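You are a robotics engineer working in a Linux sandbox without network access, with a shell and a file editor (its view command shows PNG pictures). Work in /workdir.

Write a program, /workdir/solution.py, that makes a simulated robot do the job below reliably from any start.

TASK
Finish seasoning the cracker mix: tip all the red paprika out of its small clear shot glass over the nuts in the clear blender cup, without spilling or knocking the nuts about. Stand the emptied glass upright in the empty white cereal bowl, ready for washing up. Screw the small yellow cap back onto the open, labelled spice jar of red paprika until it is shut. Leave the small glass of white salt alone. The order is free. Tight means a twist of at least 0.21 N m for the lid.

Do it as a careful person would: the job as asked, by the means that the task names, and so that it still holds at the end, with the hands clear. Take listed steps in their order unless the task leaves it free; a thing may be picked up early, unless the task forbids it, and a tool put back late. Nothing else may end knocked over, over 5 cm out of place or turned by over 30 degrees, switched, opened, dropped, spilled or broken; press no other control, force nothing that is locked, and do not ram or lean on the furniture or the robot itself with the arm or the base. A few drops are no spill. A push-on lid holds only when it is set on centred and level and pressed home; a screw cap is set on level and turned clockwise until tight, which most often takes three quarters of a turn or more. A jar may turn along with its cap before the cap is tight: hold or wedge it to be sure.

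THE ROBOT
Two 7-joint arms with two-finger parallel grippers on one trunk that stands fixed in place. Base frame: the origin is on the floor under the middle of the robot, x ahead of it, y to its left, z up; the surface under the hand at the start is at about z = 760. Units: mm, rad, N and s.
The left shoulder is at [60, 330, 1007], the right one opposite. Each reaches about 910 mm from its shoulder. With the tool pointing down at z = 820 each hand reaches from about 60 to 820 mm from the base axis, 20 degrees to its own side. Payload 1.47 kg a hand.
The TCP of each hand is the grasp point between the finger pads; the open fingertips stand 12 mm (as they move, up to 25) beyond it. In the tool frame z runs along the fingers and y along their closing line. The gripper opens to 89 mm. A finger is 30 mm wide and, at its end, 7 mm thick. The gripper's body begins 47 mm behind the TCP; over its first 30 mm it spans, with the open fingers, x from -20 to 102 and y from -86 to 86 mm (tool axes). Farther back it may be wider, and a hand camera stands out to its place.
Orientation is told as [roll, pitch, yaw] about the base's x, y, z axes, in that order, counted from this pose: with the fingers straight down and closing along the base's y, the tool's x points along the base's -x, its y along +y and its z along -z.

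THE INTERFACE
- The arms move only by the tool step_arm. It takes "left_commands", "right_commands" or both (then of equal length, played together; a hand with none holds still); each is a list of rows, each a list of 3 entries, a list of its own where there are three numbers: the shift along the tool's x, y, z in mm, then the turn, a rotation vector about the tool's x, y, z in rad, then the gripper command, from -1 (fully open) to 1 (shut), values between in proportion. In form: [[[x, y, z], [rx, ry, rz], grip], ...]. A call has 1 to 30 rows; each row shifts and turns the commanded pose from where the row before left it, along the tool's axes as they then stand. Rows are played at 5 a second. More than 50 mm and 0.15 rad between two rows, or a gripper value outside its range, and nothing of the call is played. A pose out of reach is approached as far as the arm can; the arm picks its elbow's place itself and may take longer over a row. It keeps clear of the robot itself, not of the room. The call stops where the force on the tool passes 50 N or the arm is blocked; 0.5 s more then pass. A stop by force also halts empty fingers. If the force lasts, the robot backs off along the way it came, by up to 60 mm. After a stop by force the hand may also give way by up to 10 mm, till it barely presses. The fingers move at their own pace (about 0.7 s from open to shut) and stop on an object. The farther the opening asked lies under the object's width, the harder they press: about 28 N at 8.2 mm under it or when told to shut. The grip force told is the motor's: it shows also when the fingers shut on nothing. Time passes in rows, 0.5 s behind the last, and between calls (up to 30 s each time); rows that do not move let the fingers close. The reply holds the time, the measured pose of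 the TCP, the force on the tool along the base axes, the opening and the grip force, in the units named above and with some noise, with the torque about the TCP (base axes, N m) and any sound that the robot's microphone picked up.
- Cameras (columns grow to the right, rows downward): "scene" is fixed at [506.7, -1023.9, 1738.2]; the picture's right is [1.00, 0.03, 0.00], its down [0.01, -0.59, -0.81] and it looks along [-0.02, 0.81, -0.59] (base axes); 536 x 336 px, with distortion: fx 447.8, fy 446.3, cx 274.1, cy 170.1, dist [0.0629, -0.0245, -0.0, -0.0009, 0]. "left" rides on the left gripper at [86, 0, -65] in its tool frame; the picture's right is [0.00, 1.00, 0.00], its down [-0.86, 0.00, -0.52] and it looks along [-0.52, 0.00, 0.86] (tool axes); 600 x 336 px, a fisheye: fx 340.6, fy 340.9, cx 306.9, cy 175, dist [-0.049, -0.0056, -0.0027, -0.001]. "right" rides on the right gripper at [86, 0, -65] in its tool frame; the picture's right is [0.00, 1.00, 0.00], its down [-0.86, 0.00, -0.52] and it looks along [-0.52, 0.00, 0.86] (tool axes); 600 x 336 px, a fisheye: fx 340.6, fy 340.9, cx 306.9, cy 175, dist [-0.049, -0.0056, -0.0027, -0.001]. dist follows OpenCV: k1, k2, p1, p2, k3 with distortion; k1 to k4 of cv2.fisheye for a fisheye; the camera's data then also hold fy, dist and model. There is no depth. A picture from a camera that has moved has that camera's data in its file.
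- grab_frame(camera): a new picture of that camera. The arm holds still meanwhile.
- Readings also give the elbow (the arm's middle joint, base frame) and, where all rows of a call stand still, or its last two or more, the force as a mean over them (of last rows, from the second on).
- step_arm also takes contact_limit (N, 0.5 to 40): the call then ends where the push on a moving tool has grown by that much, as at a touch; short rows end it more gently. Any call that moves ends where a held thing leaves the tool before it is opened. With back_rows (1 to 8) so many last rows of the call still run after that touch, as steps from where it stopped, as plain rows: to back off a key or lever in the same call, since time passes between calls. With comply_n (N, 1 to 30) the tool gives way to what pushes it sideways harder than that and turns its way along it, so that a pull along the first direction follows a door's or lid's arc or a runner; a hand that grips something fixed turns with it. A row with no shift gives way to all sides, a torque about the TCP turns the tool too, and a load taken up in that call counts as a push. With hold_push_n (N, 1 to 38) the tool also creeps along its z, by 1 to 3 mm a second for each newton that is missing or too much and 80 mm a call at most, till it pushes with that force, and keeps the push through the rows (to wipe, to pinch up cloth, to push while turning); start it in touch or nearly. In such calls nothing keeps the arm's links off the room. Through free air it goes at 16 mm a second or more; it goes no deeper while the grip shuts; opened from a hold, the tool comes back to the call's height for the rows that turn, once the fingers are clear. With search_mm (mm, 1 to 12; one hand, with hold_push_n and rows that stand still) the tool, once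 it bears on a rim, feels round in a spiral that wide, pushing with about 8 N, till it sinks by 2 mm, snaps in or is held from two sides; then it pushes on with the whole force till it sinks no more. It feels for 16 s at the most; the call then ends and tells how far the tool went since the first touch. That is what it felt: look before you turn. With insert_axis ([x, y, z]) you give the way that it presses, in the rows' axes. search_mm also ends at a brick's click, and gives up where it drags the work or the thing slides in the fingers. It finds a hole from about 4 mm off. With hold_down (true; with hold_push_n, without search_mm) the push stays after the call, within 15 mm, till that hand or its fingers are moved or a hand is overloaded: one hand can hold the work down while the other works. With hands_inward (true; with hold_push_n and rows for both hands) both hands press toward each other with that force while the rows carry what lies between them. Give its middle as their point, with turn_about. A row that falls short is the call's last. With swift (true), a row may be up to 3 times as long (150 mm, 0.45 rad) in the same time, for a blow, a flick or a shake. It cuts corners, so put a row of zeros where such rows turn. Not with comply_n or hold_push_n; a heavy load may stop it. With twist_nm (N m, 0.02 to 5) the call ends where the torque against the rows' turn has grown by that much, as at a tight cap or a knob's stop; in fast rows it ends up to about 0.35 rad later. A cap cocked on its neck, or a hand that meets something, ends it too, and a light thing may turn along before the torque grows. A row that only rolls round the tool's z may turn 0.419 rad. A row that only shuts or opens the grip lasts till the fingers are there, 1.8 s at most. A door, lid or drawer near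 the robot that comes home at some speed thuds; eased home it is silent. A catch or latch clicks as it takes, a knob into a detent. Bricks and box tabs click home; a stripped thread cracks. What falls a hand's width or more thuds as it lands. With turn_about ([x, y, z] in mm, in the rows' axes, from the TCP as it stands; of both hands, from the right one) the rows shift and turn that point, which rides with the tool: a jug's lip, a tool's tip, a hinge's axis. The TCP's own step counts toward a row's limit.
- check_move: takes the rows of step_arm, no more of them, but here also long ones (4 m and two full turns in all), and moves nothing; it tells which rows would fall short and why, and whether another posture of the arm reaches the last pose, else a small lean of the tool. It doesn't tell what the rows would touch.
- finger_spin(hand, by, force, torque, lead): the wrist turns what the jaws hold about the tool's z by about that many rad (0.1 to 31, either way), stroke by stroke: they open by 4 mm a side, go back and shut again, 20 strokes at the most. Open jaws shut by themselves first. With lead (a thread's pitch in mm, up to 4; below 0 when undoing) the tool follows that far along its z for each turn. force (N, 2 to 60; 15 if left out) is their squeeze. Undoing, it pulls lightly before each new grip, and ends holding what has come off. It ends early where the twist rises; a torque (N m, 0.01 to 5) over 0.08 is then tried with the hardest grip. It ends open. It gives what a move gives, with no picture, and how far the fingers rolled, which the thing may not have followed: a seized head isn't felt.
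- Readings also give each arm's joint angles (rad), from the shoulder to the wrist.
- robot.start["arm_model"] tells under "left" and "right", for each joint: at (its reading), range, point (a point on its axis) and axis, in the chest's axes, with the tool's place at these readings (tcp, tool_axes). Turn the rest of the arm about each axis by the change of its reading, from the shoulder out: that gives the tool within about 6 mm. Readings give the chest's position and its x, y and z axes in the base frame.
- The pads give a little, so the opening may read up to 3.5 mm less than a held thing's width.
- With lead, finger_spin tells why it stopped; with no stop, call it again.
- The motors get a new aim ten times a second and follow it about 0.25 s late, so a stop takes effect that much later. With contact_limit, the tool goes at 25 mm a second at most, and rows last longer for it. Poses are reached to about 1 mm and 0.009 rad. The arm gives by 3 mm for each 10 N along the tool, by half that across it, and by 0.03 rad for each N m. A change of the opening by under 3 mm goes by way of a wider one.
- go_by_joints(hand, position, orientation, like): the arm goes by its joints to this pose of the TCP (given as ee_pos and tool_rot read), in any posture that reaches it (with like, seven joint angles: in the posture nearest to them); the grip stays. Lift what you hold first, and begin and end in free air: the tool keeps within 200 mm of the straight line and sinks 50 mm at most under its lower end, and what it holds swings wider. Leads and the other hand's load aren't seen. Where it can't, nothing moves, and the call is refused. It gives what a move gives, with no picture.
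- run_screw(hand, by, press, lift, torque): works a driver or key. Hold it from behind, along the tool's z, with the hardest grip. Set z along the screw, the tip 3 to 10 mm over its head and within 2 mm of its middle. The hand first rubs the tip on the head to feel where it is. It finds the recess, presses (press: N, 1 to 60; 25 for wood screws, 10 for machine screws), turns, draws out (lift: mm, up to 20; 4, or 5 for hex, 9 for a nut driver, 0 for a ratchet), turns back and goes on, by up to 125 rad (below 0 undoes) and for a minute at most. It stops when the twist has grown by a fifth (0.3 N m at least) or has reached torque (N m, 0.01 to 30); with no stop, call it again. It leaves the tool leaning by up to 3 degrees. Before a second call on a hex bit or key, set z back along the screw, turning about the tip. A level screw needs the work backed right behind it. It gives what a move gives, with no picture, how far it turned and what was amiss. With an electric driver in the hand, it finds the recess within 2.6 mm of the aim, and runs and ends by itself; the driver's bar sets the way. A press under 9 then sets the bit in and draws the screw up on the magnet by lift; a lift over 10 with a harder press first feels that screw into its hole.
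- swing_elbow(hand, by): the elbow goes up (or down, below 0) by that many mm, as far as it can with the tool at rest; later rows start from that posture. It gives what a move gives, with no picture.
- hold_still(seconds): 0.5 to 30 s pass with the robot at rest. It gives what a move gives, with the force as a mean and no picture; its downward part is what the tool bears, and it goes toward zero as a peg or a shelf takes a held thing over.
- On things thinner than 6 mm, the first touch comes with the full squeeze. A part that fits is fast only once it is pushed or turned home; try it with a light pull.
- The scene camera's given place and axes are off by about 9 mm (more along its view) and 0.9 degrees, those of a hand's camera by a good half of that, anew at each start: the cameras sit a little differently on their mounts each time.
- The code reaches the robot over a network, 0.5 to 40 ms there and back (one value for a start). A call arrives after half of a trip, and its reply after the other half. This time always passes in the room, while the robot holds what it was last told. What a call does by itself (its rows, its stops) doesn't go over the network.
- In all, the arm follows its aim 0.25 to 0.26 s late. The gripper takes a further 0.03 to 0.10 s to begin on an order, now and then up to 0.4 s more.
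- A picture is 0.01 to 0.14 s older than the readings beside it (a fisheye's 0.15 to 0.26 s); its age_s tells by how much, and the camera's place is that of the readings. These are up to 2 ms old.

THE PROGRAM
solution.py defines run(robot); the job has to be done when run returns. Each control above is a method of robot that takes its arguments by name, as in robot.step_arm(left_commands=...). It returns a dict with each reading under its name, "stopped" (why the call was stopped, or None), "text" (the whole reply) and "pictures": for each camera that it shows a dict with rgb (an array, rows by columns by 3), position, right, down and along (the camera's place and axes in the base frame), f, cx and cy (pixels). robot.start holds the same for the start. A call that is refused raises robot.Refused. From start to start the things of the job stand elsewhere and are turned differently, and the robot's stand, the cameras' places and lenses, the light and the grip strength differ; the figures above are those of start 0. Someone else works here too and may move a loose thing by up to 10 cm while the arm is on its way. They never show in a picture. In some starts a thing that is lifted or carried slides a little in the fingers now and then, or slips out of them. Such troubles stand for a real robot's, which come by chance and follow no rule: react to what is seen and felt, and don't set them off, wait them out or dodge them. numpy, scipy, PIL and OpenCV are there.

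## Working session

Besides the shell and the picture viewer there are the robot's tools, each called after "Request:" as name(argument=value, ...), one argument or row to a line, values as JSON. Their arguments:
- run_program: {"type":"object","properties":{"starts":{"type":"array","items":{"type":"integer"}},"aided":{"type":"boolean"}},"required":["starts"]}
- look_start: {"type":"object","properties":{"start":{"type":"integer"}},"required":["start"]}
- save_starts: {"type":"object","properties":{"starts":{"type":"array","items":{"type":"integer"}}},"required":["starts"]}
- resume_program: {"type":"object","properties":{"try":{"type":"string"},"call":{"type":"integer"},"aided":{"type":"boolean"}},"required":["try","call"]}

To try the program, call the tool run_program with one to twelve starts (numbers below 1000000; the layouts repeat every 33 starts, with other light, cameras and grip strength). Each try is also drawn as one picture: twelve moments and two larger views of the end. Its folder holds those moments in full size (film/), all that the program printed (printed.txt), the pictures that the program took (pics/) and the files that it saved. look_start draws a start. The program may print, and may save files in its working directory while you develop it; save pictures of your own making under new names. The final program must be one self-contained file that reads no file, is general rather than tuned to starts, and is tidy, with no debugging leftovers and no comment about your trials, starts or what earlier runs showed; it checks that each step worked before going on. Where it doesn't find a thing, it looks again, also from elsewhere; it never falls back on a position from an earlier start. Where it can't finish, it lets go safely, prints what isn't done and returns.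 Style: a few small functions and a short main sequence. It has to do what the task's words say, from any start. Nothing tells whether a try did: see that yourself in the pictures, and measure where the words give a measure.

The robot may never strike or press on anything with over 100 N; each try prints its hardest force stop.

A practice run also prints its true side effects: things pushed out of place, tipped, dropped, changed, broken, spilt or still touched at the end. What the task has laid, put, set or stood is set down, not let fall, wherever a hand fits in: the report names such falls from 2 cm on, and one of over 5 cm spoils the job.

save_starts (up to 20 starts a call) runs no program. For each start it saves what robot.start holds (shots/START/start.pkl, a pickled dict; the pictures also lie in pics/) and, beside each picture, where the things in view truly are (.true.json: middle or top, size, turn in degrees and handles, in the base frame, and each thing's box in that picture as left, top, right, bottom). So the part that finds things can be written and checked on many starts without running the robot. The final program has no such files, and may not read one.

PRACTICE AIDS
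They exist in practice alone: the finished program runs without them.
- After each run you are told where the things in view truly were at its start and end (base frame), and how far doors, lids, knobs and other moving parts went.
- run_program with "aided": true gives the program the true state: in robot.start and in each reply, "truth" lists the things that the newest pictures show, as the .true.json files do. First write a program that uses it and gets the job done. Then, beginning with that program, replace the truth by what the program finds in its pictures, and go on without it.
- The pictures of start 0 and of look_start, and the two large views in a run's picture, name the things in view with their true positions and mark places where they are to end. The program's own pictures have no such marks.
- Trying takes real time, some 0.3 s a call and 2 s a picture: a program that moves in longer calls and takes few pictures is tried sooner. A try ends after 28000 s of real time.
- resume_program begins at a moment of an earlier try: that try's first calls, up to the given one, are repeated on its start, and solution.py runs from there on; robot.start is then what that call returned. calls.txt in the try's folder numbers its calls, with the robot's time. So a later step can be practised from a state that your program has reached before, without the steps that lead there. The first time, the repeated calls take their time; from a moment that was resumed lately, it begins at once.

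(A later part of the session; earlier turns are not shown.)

View /workdir/view/a.png

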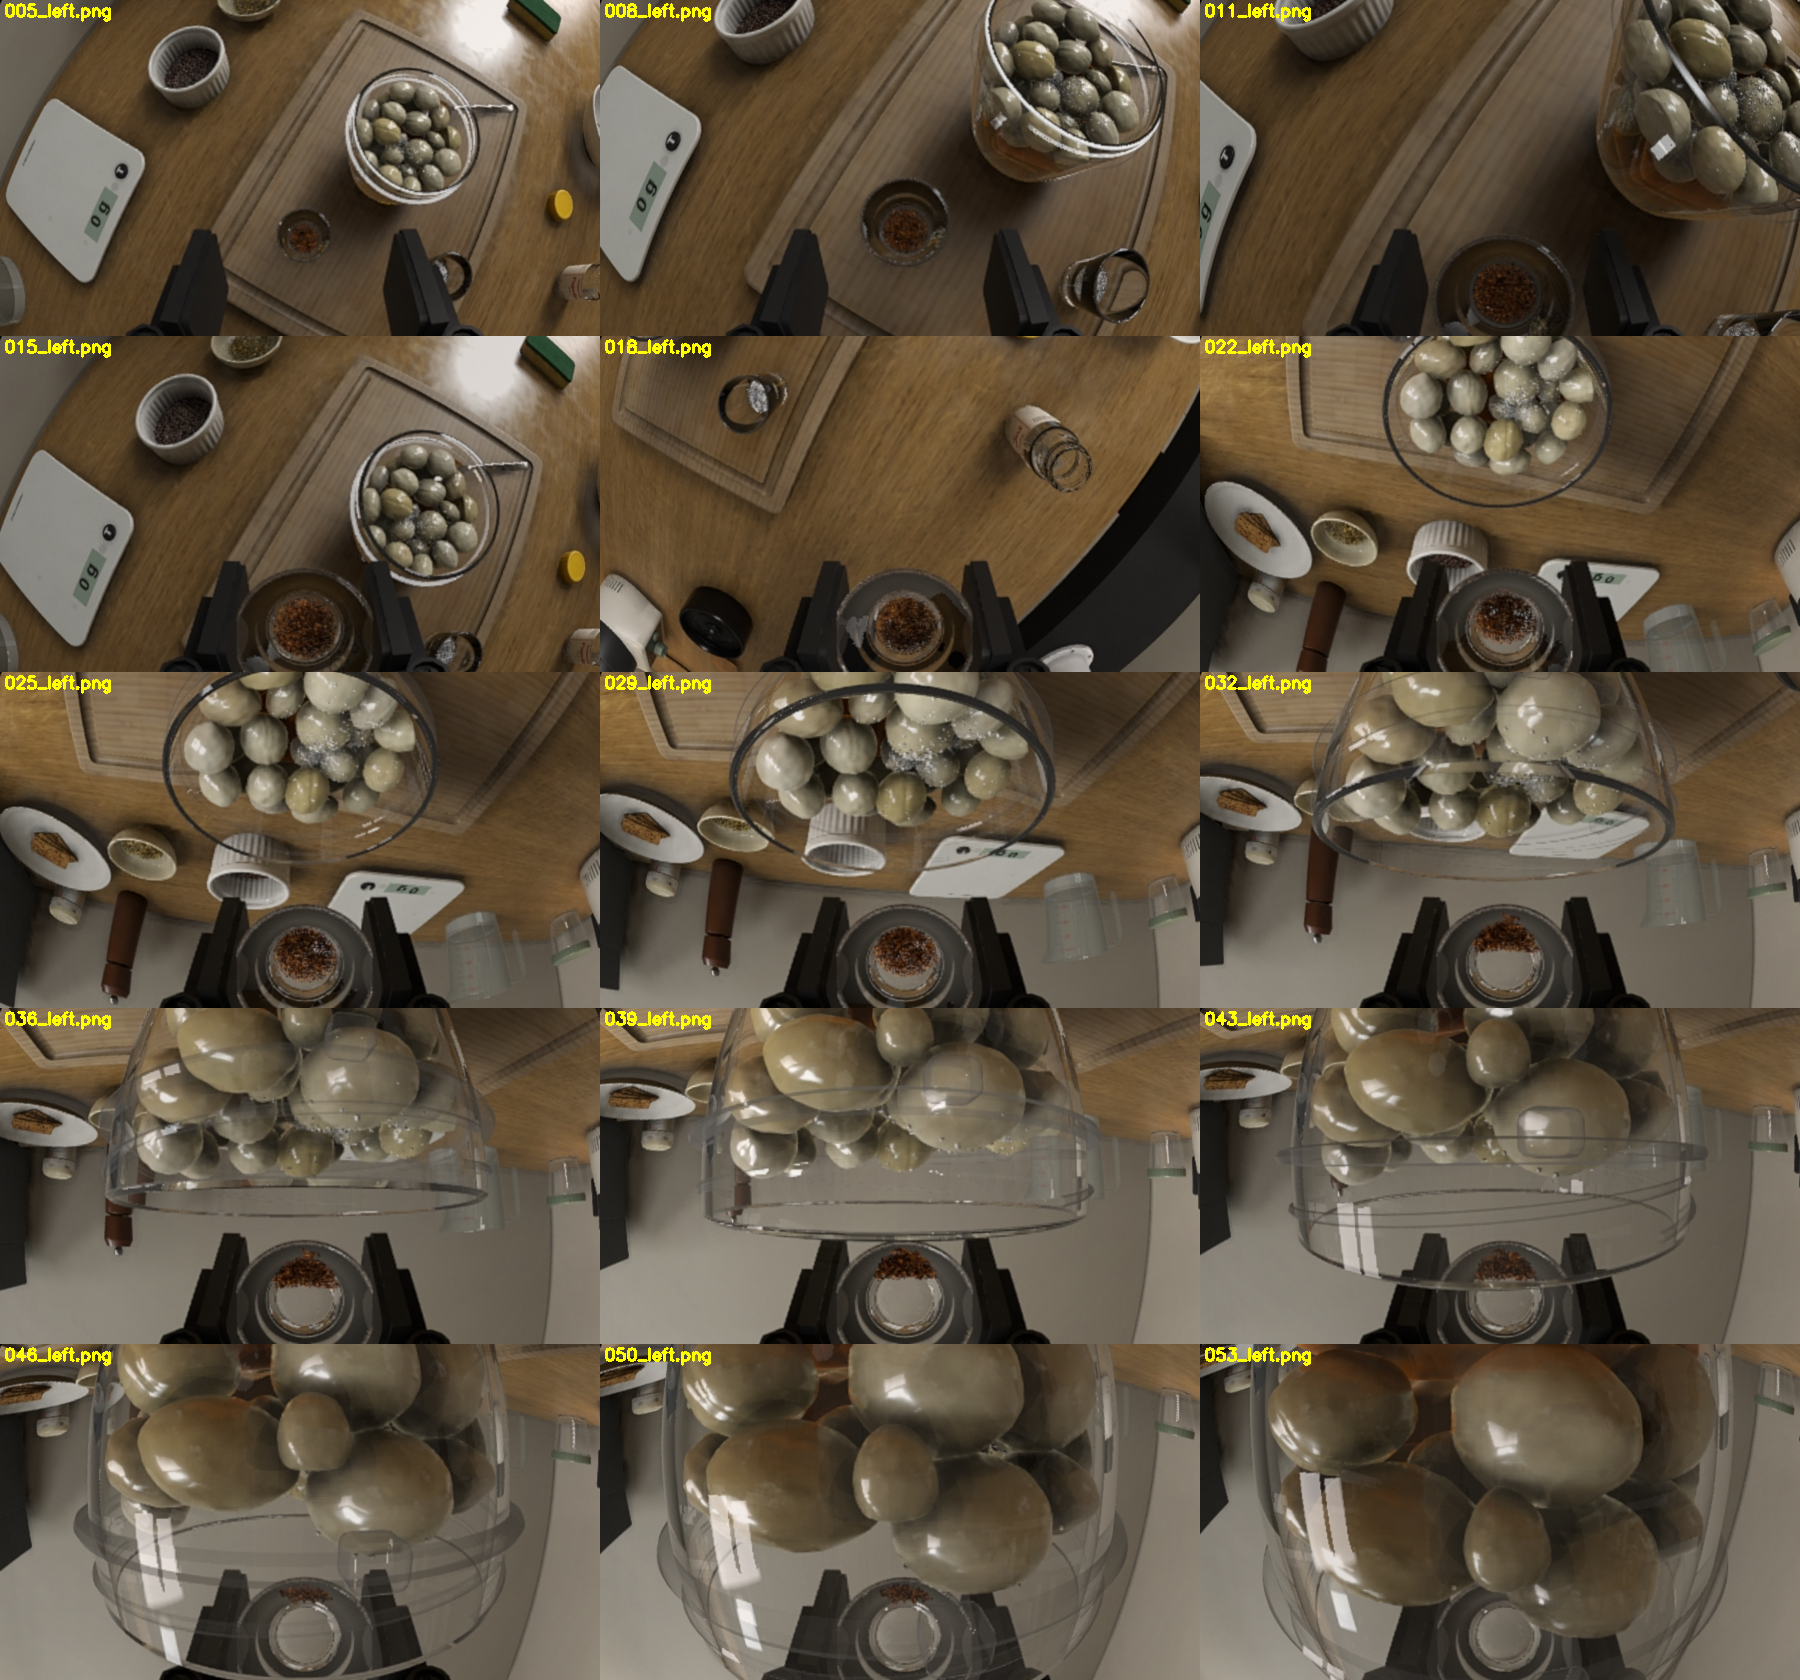

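View /workdir/view/b.png

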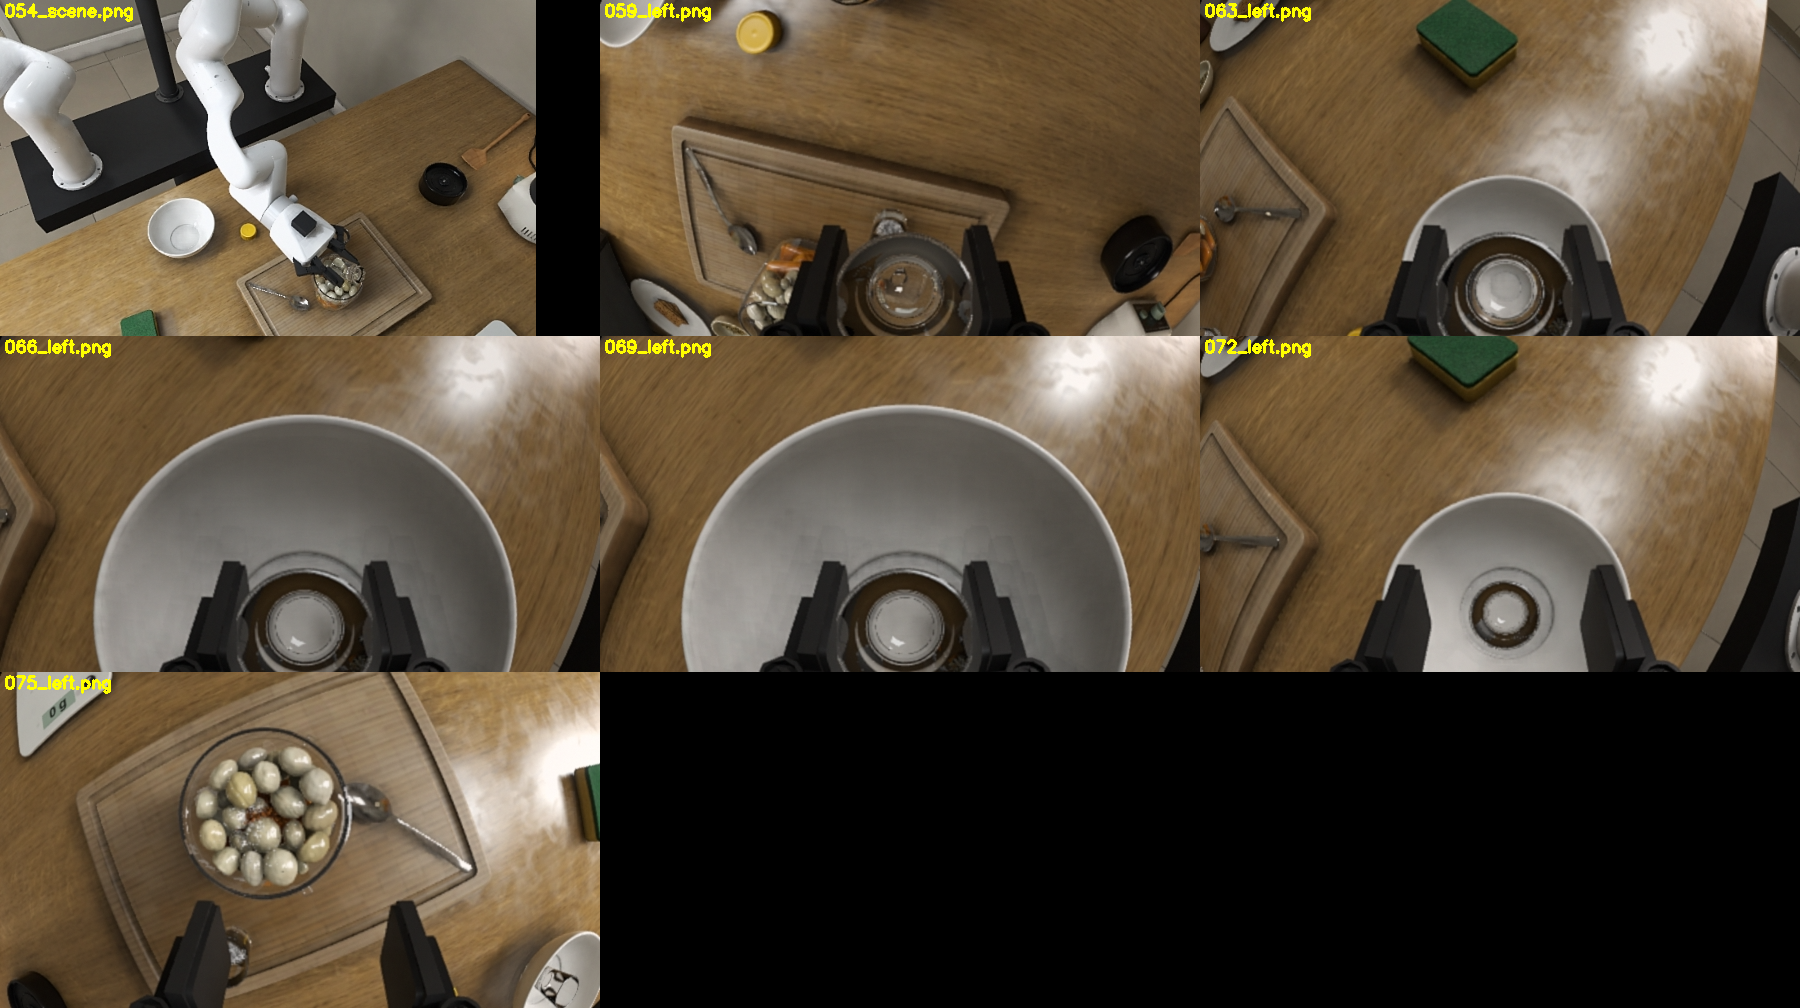

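```bash
cd /workdir; ls; ls runs; cat tools/base.py tools/kin.py exp/util.py tools/cam.py tools/mk.sh
```

```text
exp
pics
runs
shots
solution.py
start0
tools
view
003_start25
004_start24
005_start0
006_start0
007_start6
008_start6
009_start6
010_start24
import time, pickle
import numpy as np, cv2
from scipy.spatial.transform import Rotation as Rot
R0=np.diag([-1.,1.,-1.])
def rot_of(rpy): return Rot.from_euler('xyz',rpy).as_matrix()@R0
def rpy_of(R): return Rot.from_matrix(R@R0).as_euler('xyz')
def Rz(a): return Rot.from_euler('z',a).as_matrix()
def tool(az=0.,tilt=0.,roll=0.):
    """fingers lean by tilt toward azimuth az; roll 0: camera below/behind; pi: camera above"""
    return Rz(az)@Rot.from_euler('y',-tilt).as_matrix()@R0@Rz(roll)
class Arm:
    def __init__(s,robot,name,st):
        s.robot,s.name,s.st=robot,name,st; s.grip=-1.
    @property
    def p(s): return np.array(s.st['r'][s.name+'_ee_pos'],float)
    @property
    def R(s): return rot_of(s.st['r'][s.name+'_tool_rot'])
    def get(s,k): return np.array(s.st['r'][s.name+'_'+k],float)
    def rows(s,way,step=40.,turn=0.12):
        p,R=s.p,s.R; out=[]
        for p1,R1 in way:
            p1=np.array(p1,float); w=Rot.from_matrix(R.T@R1).as_rotvec()
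            n=max(1,int(np.ceil(max(np.linalg.norm(p1-p)/step,np.linalg.norm(w)/turn))))
            dR=Rot.from_rotvec(w/n).as_matrix(); d=(p1-p)/n
            for i in range(n):
                out.append([(R.T@d).tolist(),(w/n).tolist(),s.grip]); R=R@dR
            p=p1
        return out
    def play(s,rows,**k):
        for i in range(0,len(rows),30):
            r=s.robot.step_arm(**{s.name+'_commands':rows[i:i+30]},**k); s.st['r']=r
            if r['stopped']: print('STOPPED',r['stopped']); break
        return r
    def go(s,p,R=None,step=40.,turn=0.12,**k):
        R=s.R if R is None else R
        r=s.play(s.rows([(p,R)],step,turn),**k)
        print(s.name,'go',np.round(p,1),'err',np.round(s.p-p,1),round(np.linalg.norm(Rot.from_matrix(s.R.T@R).as_rotvec()),3),'q',s.get('joint angles'),'t',r['time_s'])
        return r
    def setgrip(s,g,n=1):
        s.grip=g; return s.play([[[0,0,0],[0,0,0],g]]*n)
    def joints(s,p,R,like=None):
        k={} if like is None else dict(like=list(like))
        r=s.robot.go_by_joints(hand=s.name,position=list(map(float,p)),orientation=rpy_of(R).tolist(),**k); s.st['r']=r
        print(s.name,'joints',np.round(p,1),'err',np.round(s.p-p,1),'q',s.get('joint angles'),'t',r['time_s'],r['stopped'])
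        return r
    def look(s,cam=None):
        r=s.robot.grab_frame(camera=cam or s.name)
        if s.name+'_ee_pos' in r: s.st['r']=r
        return r['pictures'][cam or s.name]
class Kin:
    def __init__(s,start,name):
        m=start['arm_model'][name]; c=np.array(start['chest position'])
        s.at=np.array(m['at']); s.rng=np.array(m['range']); s.pt=np.array(m['point'])+c; s.ax=np.array(m['axis'],float)
        s.ax/=np.linalg.norm(s.ax,axis=1)[:,None]
        s.tcp=np.array(m['tcp'])+c; s.R=np.array(m['tool_axes']).T
    def fk(s,q):
        Rs=Rot.from_rotvec(s.ax*(q-s.at)[:,None]).as_matrix()
        R=np.eye(3); t=np.zeros(3); P=np.zeros((7,3)); A=np.zeros((7,3))
        for i in range(7):
            P[i]=R@s.pt[i]+t; A[i]=R@s.ax[i]
            R=R@Rs[i]; t=P[i]-R@s.pt[i]
        return R@s.tcp+t,R@s.R,P,A
    def ik(s,p,R,q,n=60,margin=0.05):
        q=np.array(q,float)
        for i in range(n):
            p1,R1,P,A=s.fk(q)
            e=np.r_[p-p1,200*Rot.from_matrix(R@R1.T).as_rotvec()]
            if np.linalg.norm(e)<0.3: break
            J=np.r_[np.cross(A,p1-P).T,200*A.T]
            dq=J.T@np.linalg.solve(J@J.T+100*np.eye(6),e)
            q=np.clip(q+dq*min(1,0.3/np.abs(dq).max()),s.rng[:,0]+margin,s.rng[:,1]-margin)
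        return q,np.linalg.norm(e)
def tr(r,names=('lid','spice jar')):
    print('    T',[(t['name'][:5],t['centre'],t['yaw'],t['tilt']) for t in r.get('truth',[]) if t['name'] in names])
def show(a,tag):
    r=a.st['r']; print(tag,a.p,a.get('tool_rot'),'F',a.get('force'),'T',a.get('torque'),'w',a.get('grip_width'),a.get('finger_force'))
    extra=[l[:200] for l in r['text'].split('\n') if not l.startswith(('left_','right_','chest','time_s','left joints','right joints'))]
    if extra: print('    ',extra)
def G(w): return 1-2*w/89
def posture(K,p,R,seeds=40):
    rs=np.random.RandomState(0); best=None
    for i in range(seeds):
        q0=np.array([rs.uniform(-1.5,1.5),rs.uniform(-.5,1),rs.uniform(-.5,.5),rs.uniform(.5,2.5),rs.uniform(-2,2),rs.uniform(-1,2),rs.uniform(-2.5,2.5)])
        q,e=K.ik(np.array(p,float),R,q0)
        if e>1: continue
        el=K.fk(q)[2][3]
        cost=abs(q[2])+.3*abs(q[4])+3*np.maximum(0,.6-np.minimum(q-K.rng[:,0],K.rng[:,1]-q)).sum()-el[2]/300
        if best is None or cost<best[0]: best=(cost,q)
    return best[1]
def project(pic,P):
    d=np.asarray(P,float)-pic['position']
    x,y,z=d@pic['right'],d@pic['down'],d@pic['along']
    k=pic['dist']
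    if pic['model']=='fisheye':
        r=np.hypot(x,y)+1e-9; t=np.arctan2(r,z); t2=t*t
        s=t*(1+t2*(k[0]+t2*(k[1]+t2*(k[2]+t2*k[3]))))/r
        return np.stack([pic['cx']+pic['f']*x*s,pic['cy']+pic['fy']*y*s],-1)
    x,y=x/z,y/z; r2=x*x+y*y; s=1+r2*(k[0]+r2*k[1])
    return np.stack([pic['cx']+pic['f']*x*s,pic['cy']+pic['fy']*y*s],-1)
def rays(pic,uv):
    uv=np.asarray(uv,float); k=pic['dist']
    x,y=(uv[...,0]-pic['cx'])/pic['f'],(uv[...,1]-pic['cy'])/pic['fy']
    r=np.hypot(x,y)+1e-9; t=r.copy()
    for _ in range(8):
        t2=t*t; t=r/(1+t2*(k[0]+t2*(k[1]+t2*(k[2]+t2*k[3]))))
    s=np.sin(t)/r
    return (x*s)[...,None]*pic['right']+(y*s)[...,None]*pic['down']+np.cos(t)[...,None]*pic['along']
#!/bin/bash
cat /workdir/tools/base.py /workdir/tools/kin.py /workdir/exp/util.py "$1" > /workdir/solution.py
```

```bash
cd /workdir; cat exp/e6.py; echo ------; cat exp/e7.py; echo ------; cat tools/t6.py; echo -----; cat tools/summ.py tools/mont.py
```

```text
def run(robot):
    st={'r':robot.start}; L=Arm(robot,'left',st); Rr=Arm(robot,'right',st)
    KL,KR=Kin(robot.start,'left'),Kin(robot.start,'right')
    T={t['name']:t for t in robot.start['truth']}
    j=np.array(T['spice jar']['centre']); c=np.array(T['lid']['centre'])
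    az=-np.pi/2; f=np.array([np.cos(az),np.sin(az),0])
    RH=tool(az,np.radians(80),np.pi); pH=np.array([j[0],j[1],812])-12*f
    L.go([350,350,1100]); L.setgrip(G(65))
    pre=pH-60*f+[0,0,120]; q=posture(KL,pre,RH); print(q.round(2))
    L.joints(pre,RH,q); L.look()
    L.go(pH-60*f,RH,step=25); L.go(pH-60*f,RH); L.look()
    L.go(pH,RH,step=15);L.go(pH,RH); L.look(); tr(st['r'])
    L.setgrip(1); show(L,'hold'); tr(st['r']); L.look()
    RC=tool(np.pi/2+.5,0,0)
    Rr.setgrip(G(62))
    q=posture(KR,[c[0],c[1],950],RC); Rr.joints([c[0],c[1],950],RC,q)
    Rr.go([c[0],c[1],787],RC,step=20); Rr.go([c[0],c[1],787],RC)
    Rr.setgrip(1); show(Rr,'grip')
    Rr.go([c[0],c[1],910],RC,step=25); 
    j=[t for t in st['r']['truth'] if t['name']=='spice jar'][0]['centre']
    Rr.go([j[0],j[1]-80,910],RC,step=25); Rr.look()
    Rr.go([j[0],j[1],895],RC,step=15); Rr.go([j[0],j[1],895],RC); show(Rr,'over');tr(st['r']); Rr.look(); L.look()
    Rr.play([[[0,0,1.5],[0,0,0],1]]*25,contact_limit=4); show(Rr,'touch'); tr(st['r']); L.look(); Rr.look('scene')
    for s in (1,-1):
        print(robot.check_move(right_commands=[[[0,0,0],[0,0,.1*s],1]]*25)['text'][:400])
    for i in range(10):
        Rr.play([[[0,0,0],[0,0,0.1],1]]*10,hold_push_n=5,twist_nm=0.15); show(Rr,'turn'); show(L,'   L'); tr(st['r'])
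        if st['r']['stopped']: break
        Rr.setgrip(G(50)); Rr.play([[[0,0,0],[0,0,-0.25],G(50)]]*4); Rr.setgrip(1); show(Rr,'regrip')
    L.look()
    for i in range(12):
        Rr.play([[[0,0,0],[0,0,0.03],1]]); show(Rr,'more'); show(L,'   L'); tr(st['r'])
    Rr.setgrip(G(55)); Rr.go(Rr.p+[0,0,60]); L.look()
------
def trg(r):
    print('    T',[(t['name'][:9],t['centre'],t['tilt'],[k for k in t if k not in('name','centre','size','yaw','tilt','foot_top_z','box')]) for t in r.get('truth',[]) if 'papr' in t['name']])
def run(robot):
    st={'r':robot.start}; L=Arm(robot,'left',st); Rr=Arm(robot,'right',st)
    KL,KR=Kin(robot.start,'left'),Kin(robot.start,'right')
    T={t['name']:t for t in robot.start['truth']}
    g=np.array(T['paprika glass']['centre']); B=np.array(T['blender cup']['centre']); bowl=np.array(T['bowl']['top'])
    Rr.go([250,-450,1100],tool())
    al=np.radians(45); az=np.radians(-60); f=np.array([np.cos(az),np.sin(az),0]); up=np.array([0,0,1.])
    RG=tool(az,al,np.pi); rim=g+28*up; p=rim-6*up-2*f
    L.setgrip(G(58))
    pre=p-45*RG[:,2]+25*up
    L.joints(pre+100*up,RG,posture(KL,pre+100*up,RG)); L.look()
    L.go(pre,RG,step=25); L.go(pre,RG); L.look()
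    L.go(p,RG,step=10); L.go(p,RG); L.look()
    L.setgrip(1); show(L,'grip'); trg(st['r'])
    rim_t=RG.T@(rim-p); g_t=RG.T@up; f_t=RG.T@f; lip=rim_t+19*f_t
    L.go([p[0],p[1],975],RG,step=15); show(L,'lift'); trg(st['r']); L.look()
    S=np.array([B[0]-200,B[1]+60,985])
    L.go(S,tool(az,0,np.pi),step=20,turn=.08); trg(st['r']); L.look()
    azp=np.radians(15)
    way=[(S,tool(az+(azp-np.pi-az)*t,0,np.pi)) for t in (.5,1)]
    L.play(L.rows(way,20,.12)); show(L,'spun'); trg(st['r']); print(L.get('joint angles'))
    fp=np.array([np.cos(azp),np.sin(azp),0])
    def pose(th,z):
        R=tool(azp,np.radians(th)-al,0); return np.array([B[0],B[1],z])+10*fp-R@lip,R
    L.go(*pose(60,955),step=20,turn=.06); L.look()
    for th,z in [(70,930),(80,915),(90,905),(97,900),(104,900),(111,900),(118,900),(125,900),(132,902)]:
        L.go(*pose(th,z),step=6,turn=.03); st['r']=robot.hold_still(seconds=.8); show(L,f'th{th}'); trg(st['r']); L.look()
    L.look('scene')
    L.go(*pose(100,930),step=15,turn=.08); L.go(*pose(70,960),step=15,turn=.08)
    L.go(S,tool(azp,0,0),step=25); L.look()
    azb=np.radians(-55)
    way=[(S,tool(azp-np.pi+(azb-azp+np.pi)*t,0,np.pi)) for t in (.5,1)]
    L.play(L.rows(way,20,.14)); 
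    RB=tool(azb,al,np.pi)
    pb=bowl+56*up-RB@rim_t
    L.go(pb+140*up,RB,step=25); L.look()
    L.go(pb+10*up,RB,step=20); L.go(pb+10*up,RB); L.look(); trg(st['r'])
    L.play(L.rows([(pb-6*up,RB)],1.),contact_limit=3); show(L,'down'); trg(st['r']); L.look()
    L.setgrip(G(56)); L.go(L.p+100*up,RB,step=15); L.look(); trg(st['r'])
    L.go([B[0]-60,B[1],980],tool(-.4,.5,np.pi)); L.look()
------
exec(open('/workdir/tools/t3.py').read().split("if __name__")[0])
H=handpts(56)
for s in (0,2,6,8,12,16,20,25,27):
    T=truth(s); g=np.array(T['paprika glass']['centre']); B=np.array(T['blender cup']['centre'][:2])
    out=f'{s} {g} {(g[:2]-B)}'
    for n in SH:
        o=[]
        for al in (20,30,35,40,45,50,55,60):
            best=(-999,)
            for az in range(-90,91,3):
                R=tool(np.radians(az),np.radians(al),np.pi)
                p=g+[0,0,28+2]-7*np.array([np.cos(np.radians(az)),np.sin(np.radians(az)),0])
                r=reach(p,R,SH[n])
                if min(r+5,30)<=best[0]: continue
                c=min(clear(p+H@R.T-k*R[:,2],B) for k in (0,30))
                sc=min(r+5,c)
                if sc>best[0]: best=(sc,az,r,c)
            o.append(f'{al}:{best[1]:3d} r{best[2]:3.0f} c{best[3]:3.0f}')
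        print(out,n[0],'|'.join(o))
-----
import json,pickle,glob,os
import numpy as np
def truth(s):
    T={}
    for c in ['scene','left','right']:
        for t in json.load(open(f'/workdir/shots/{s}/pics/000_{c}.true.json'))['things']:
            T.setdefault(t['name'],dict(t,cams=''))['cams']+=c[0]
    return T
if __name__=='__main__':
  for s in sorted(int(x) for x in os.listdir('shots')):
    T=truth(s); d=pickle.load(open(f'shots/{s}/start.pkl','rb'))
    print(s,' '.join(f"{n[:7]}{[int(v) for v in T[n]['centre']]}{T[n]['cams']}" if n in T else n+'??' for n in ['paprika glass','blender cup','spice jar','cereal bowl','lid']), [n for n in T if n not in ['paprika glass','blender cup','spice jar','cereal bowl','lid','bowl']])
    print('     sizes',[[int(v) for v in T[n]['size']] for n in ['paprika glass','blender cup','spice jar','cereal bowl','lid'] if n in T],'L',d['left_ee_pos'],'R',d['right_ee_pos'],'cam',d['pictures']['scene']['position'],d['pictures']['scene']['f'])
import sys,cv2,numpy as np
def mont(files,out,cols=3,labels=None,scale=1):
    ims=[cv2.imread(f) if isinstance(f,str) else f for f in files]
    H=max(i.shape[0] for i in ims);W=max(i.shape[1] for i in ims)
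    rows=(len(ims)+cols-1)//cols
    M=np.zeros((rows*H,cols*W,3),np.uint8)
    for k,i in enumerate(ims):
        y,x=k//cols*H,k%cols*W
        M[y:y+i.shape[0],x:x+i.shape[1]]=i
        if labels: cv2.putText(M,str(labels[k]),(x+4,y+16),0,0.55,(0,255,255),2)
    if scale!=1: M=cv2.resize(M,None,fx=scale,fy=scale,interpolation=cv2.INTER_CUBIC)
    cv2.imwrite(out,M)
if __name__=='__main__':
    out=sys.argv[1]; cols=int(sys.argv[2]); mont(sys.argv[3:],out,cols,[f.split('/')[-1] for f in sys.argv[3:]])
```

```bash
cd /workdir; cat tools/t3.py; echo ------; cat tools/t5.py; echo -----; cat exp/e4.py
```

```text
exec(open('/workdir/tools/base.py').read()); exec(open('/workdir/tools/kin.py').read())
import sys; sys.path.insert(0,'tools'); from summ import truth
def box(x0,x1,y0,y1,z0,z1,s=9):
    f=lambda a,b:np.linspace(a,b,max(2,int(abs(b-a)/s)+2))
    G=np.stack(np.meshgrid(f(x0,x1),f(y0,y1),f(z0,z1),indexing='ij'),-1)
    m=np.ones(G.shape[:3],bool); m[1:-1,1:-1,1:-1]=False
    return G[m]
def handpts(w):
    h=w/2; tip=23-(w>50)*(w-50)*0.28
    P=[]
    for s in(1,-1):
        P+=[box(-16,16,s*h,s*(h+7),tip-12,tip),box(-16,16,s*h,s*(h+14),tip-50,tip-12)]
        for t in np.linspace(0,1,5): P.append(box(-8,8,s*(h+12+t*(38-(w-41)*.17)),s*(h+12+t*(38-(w-41)*.17)),tip-42-t*28,tip-50-t*28))
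    P+=[box(-23,23,-50,50,-47,-55),box(-29,29,-53,53,-60,-80),box(-35,35,-53,53,-85,-120),box(-38,38,-48,48,-120,-150),box(-42,42,-50,50,-150,-260,14)]
    P+=[box(-59,-35,-19,19,-77,-121),box(77,111,-14,14,-61,-95),box(37,85,-6,6,-88,-120)]
    return np.concatenate(P)
def clear(W,B):
    d=[W[:,2]-760]
    def cyl(c,r0,r1,z0,z1):
        r=np.hypot(*(W[:,:2]-c).T)-(r0+(r1-r0)*np.clip((W[:,2]-z0)/(z1-z0),0,1)); z=W[:,2]-z1
        return np.where((r>0)&(z>0),np.hypot(r,z),np.maximum(r,z))
    d+=[cyl(B,42,53,788,888),cyl(B+[-79,75],21,21,788,844)]
    q=np.abs(W[:,:2]-(B+[-7,10]))-[124,177]
    d.append(np.maximum(q.max(1),W[:,2]-788))
    return np.min(d)
def reach(p,R,sh):
    z=R[:,2]; c=p-247*z-sh
    a=c@z; b=np.linalg.norm(c-a*z)
    return 648.9-np.hypot(a,b-76)
SH={'left':np.array([60,330,1007.]),'right':np.array([60,-330,1007.])}
H=handpts(66)
if __name__=='__main__':
  for s in range(33):
    T=truth(s); g=np.array(T['paprika glass']['centre']); B=np.array(T['blender cup']['centre'][:2])
    out=f'{s} {g} {(g[:2]-B)}'
    for n in SH:
        o=[]
        for al in (30,40,45,50,60,70):
            best=(-999,)
            for az in range(-90,91,5):
                R=tool(np.radians(az),np.radians(al),np.pi)
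                p=g+[0,0,14]
                r=reach(p,R,SH[n])
                if min(r+8,30)<=best[0]: continue
                c=min(clear(p+H@R.T-k*R[:,2],B) for k in (0,30,60))
                sc=min(r+8,c)
                if sc>best[0]: best=(sc,az,r,c)
            o.append(f'{al}:{best[1]:3d} r{best[2]:4.0f} c{best[3]:3.0f}')
        if max(g[0],0)>780 or s<2: print(out,n[0],' | '.join(o))
------
exec(open('/workdir/tools/base.py').read()); exec(open('/workdir/tools/cam.py').read())
import sys
from scipy.optimize import least_squares
P=pickle.load(open('runs/007_start6/e4.pkl','rb'))
def top(pic,z,x0,x1,y0,y1,s=1.):
    X,Y=np.meshgrid(np.arange(x0,x1,s),np.arange(y0,y1,s),indexing='ij')
    W=np.stack([X,Y,z+0*X],-1); uv=project(pic,W).astype(np.float32)
    im=cv2.remap(pic['rgb'],uv[...,0],uv[...,1],cv2.INTER_CUBIC)
    ok=(uv[...,0]>3)&(uv[...,0]<596)&(uv[...,1]>3)&(uv[...,1]<332)&~((uv[...,1]>235)&((abs(uv[...,0]-150)<70)|(abs(uv[...,0]-470)<70)))
    return im,ok,uv
def adj(pic,c):
    A=np.stack([pic['right'],pic['down'],pic['along']],1); B=A@Rot.from_rotvec(c[3:6]/1000).as_matrix()
    q=dict(pic,position=pic['position']+A@c[:3],right=B[:,0],down=B[:,1],along=B[:,2])
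    if len(c)>6: q.update(f=pic['f']+c[6],fy=pic['fy']+c[6],cx=pic['cx']+c[7],cy=pic['cy']+c[8],dist=pic['dist']+[c[9]/1000,0,0,0])
    return q
for hand in ('left','right'):
  pics=[p[2] for p in P if p[1]==hand]
  for p in P:
    if p[1]==hand:
        R=rot_of(p[3][hand+'_tool_rot']); q=p[2]; print((R.T@(q['position']-p[3][hand+'_ee_pos'])).round(1),(R.T@q['along']).round(4),(R.T@q['right']).round(4))
  F=[]
  for pic in pics:
    im,ok,uv=top(pic,770,250,900,-300,400,0.8)
    g=cv2.cvtColor(im,cv2.COLOR_RGB2GRAY).astype(np.float32)
    g=np.log(g+20); g=g-cv2.GaussianBlur(g,(0,0),12); g=np.clip(128+g*500,0,255).astype(np.uint8)
    ok=cv2.erode(ok.astype(np.uint8),np.ones((15,15),np.uint8))
    k,d=cv2.SIFT_create(3000,contrastThreshold=0.02,enable_precise_upscale=True).detectAndCompute(g,ok)
    xy=np.array([q.pt for q in k],np.float32)
    pu=cv2.remap(uv,xy[None,:,0],xy[None,:,1],cv2.INTER_LINEAR)[0]
    F.append((xy*0.8,d,pu))
  M=[]
  for i in range(len(F)):
    for j in range(i):
      ms=cv2.BFMatcher().knnMatch(F[i][1],F[j][1],2)
      ms=[a for a,b in ms if a.distance<.8*b.distance and np.linalg.norm(F[i][0][a.queryIdx]-F[j][0][a.trainIdx])<40]
      M.append((i,j,F[i][2][[m.queryIdx for m in ms]],F[j][2][[m.trainIdx for m in ms]]))
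  def onz(p,uv,z):
    d=rays(p,uv); return p['position']+d*((z-p['position'][2])/d[:,2])[:,None]
  def pl(c,i,j,a,b,z=760):
    return (onz(adj(pics[i],c),a,z)-onz(adj(pics[j],c),b,z))[:,:2]
  def tri(c,i,j,a,b):
    p,q=adj(pics[i],c),adj(pics[j],c); u,v=rays(p,a),rays(q,b); w=q['position']-p['position']
    n=np.cross(u,v); nn=np.linalg.norm(n,axis=1)
    t=np.einsum('ij,ij->i',np.cross(w,v),n)/nn**2
    return n@w/nn, p['position']+u*t[:,None]
  def res(c,sel): return np.concatenate([tri(c,*m)[0] for m in sel]+[c[:3]/10,c[3:]/20])
  def res2(c,sel): return np.concatenate([pl(c,*m).ravel() for m in sel]+[c[:3]/10,c[3:]/20])
  for name,use,n in [('all',range(10),6),('intr',range(10),10),('0123',[0,1,2,3],6),('02',[0,2],6),('013',[0,1,3],6),('4567',[4,5,6,7],6),('1346',[1,3,4,6],6)]:
   for f in (res,res2):
    sel=[m for m in M if m[0] in use and m[1] in use and len(m[2]) and (m[0],m[1]) not in((7,0),(9,0),(9,7))]
    c=np.zeros(n)
    for fs in (3,.5): c=least_squares(f,c,args=(sel,),loss='cauchy',f_scale=fs).x
    r=f(c,sel); Z=np.concatenate([tri(c,*m)[1][:,2] for m in sel])
    print(name,f.__name__,c.round(2),len(r),np.median(abs(r)).round(2),np.median(Z[abs(Z-760)<10]).round(1),np.median(Z[abs(Z-788)<10]).round(1))
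    if name=='all' and f==res2:
        for m in M:
            if m[1]==0: r=pl(c,*m); print(m[:2],np.median(r,0).round(1),end=' | ')
        print()
-----
def run(robot):
    st={'r':robot.start}; L=Arm(robot,'left',st); Rr=Arm(robot,'right',st)
    P=[]
    def snap(a,tag):
        r0=st['r']
        st['r']=robot.hold_still(seconds=0.6)
        print('  drift',np.round(a.p-r0[a.name+'_ee_pos'],1),np.round(a.get('tool_rot')-r0[a.name+'_tool_rot'],3))
        p=a.look(); P.append((tag,a.name,p,{k:v for k,v in st['r'].items() if k not in('pictures','truth')}))
    Rr.go([300,-350,1100],tool())
    for az,tilt,roll,p in [(0,0,0,[480,100,980]),(0,0,-1.57,[480,100,980]),(0,0,-3.1,[480,100,980]),(0,0,-4.7,[480,100,980]),(0,.5,-3.1,[540,100,950]),(-1,.5,-2.5,[520,100,950]),(0,0.3,-1.57,[520,50,950]),(0,0,0,[480,100,980]),(0,0,0,[560,100,980]),(0,0,0,[480,100,980])]:
        L.go(p,tool(az,tilt,roll)); snap(L,'cal')
    L.go([300,350,1100],tool())
    for az,tilt,roll,p in [(0,0,0,[480,0,980]),(0,0,1.57,[480,0,980]),(0,0,3.1,[480,0,980]),(0,0,4.7,[480,0,980]),(0,.5,3.1,[540,0,950]),(1,.5,2.5,[520,0,950]),(0,0.3,1.57,[520,50,950]),(0,0,0,[480,0,980]),(0,0,0,[560,0,980]),(0,0,0,[480,0,980])]:
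        Rr.go(p,tool(az,tilt,roll)); snap(Rr,'cal')
    pickle.dump(P,open('e4.pkl','wb'))
```

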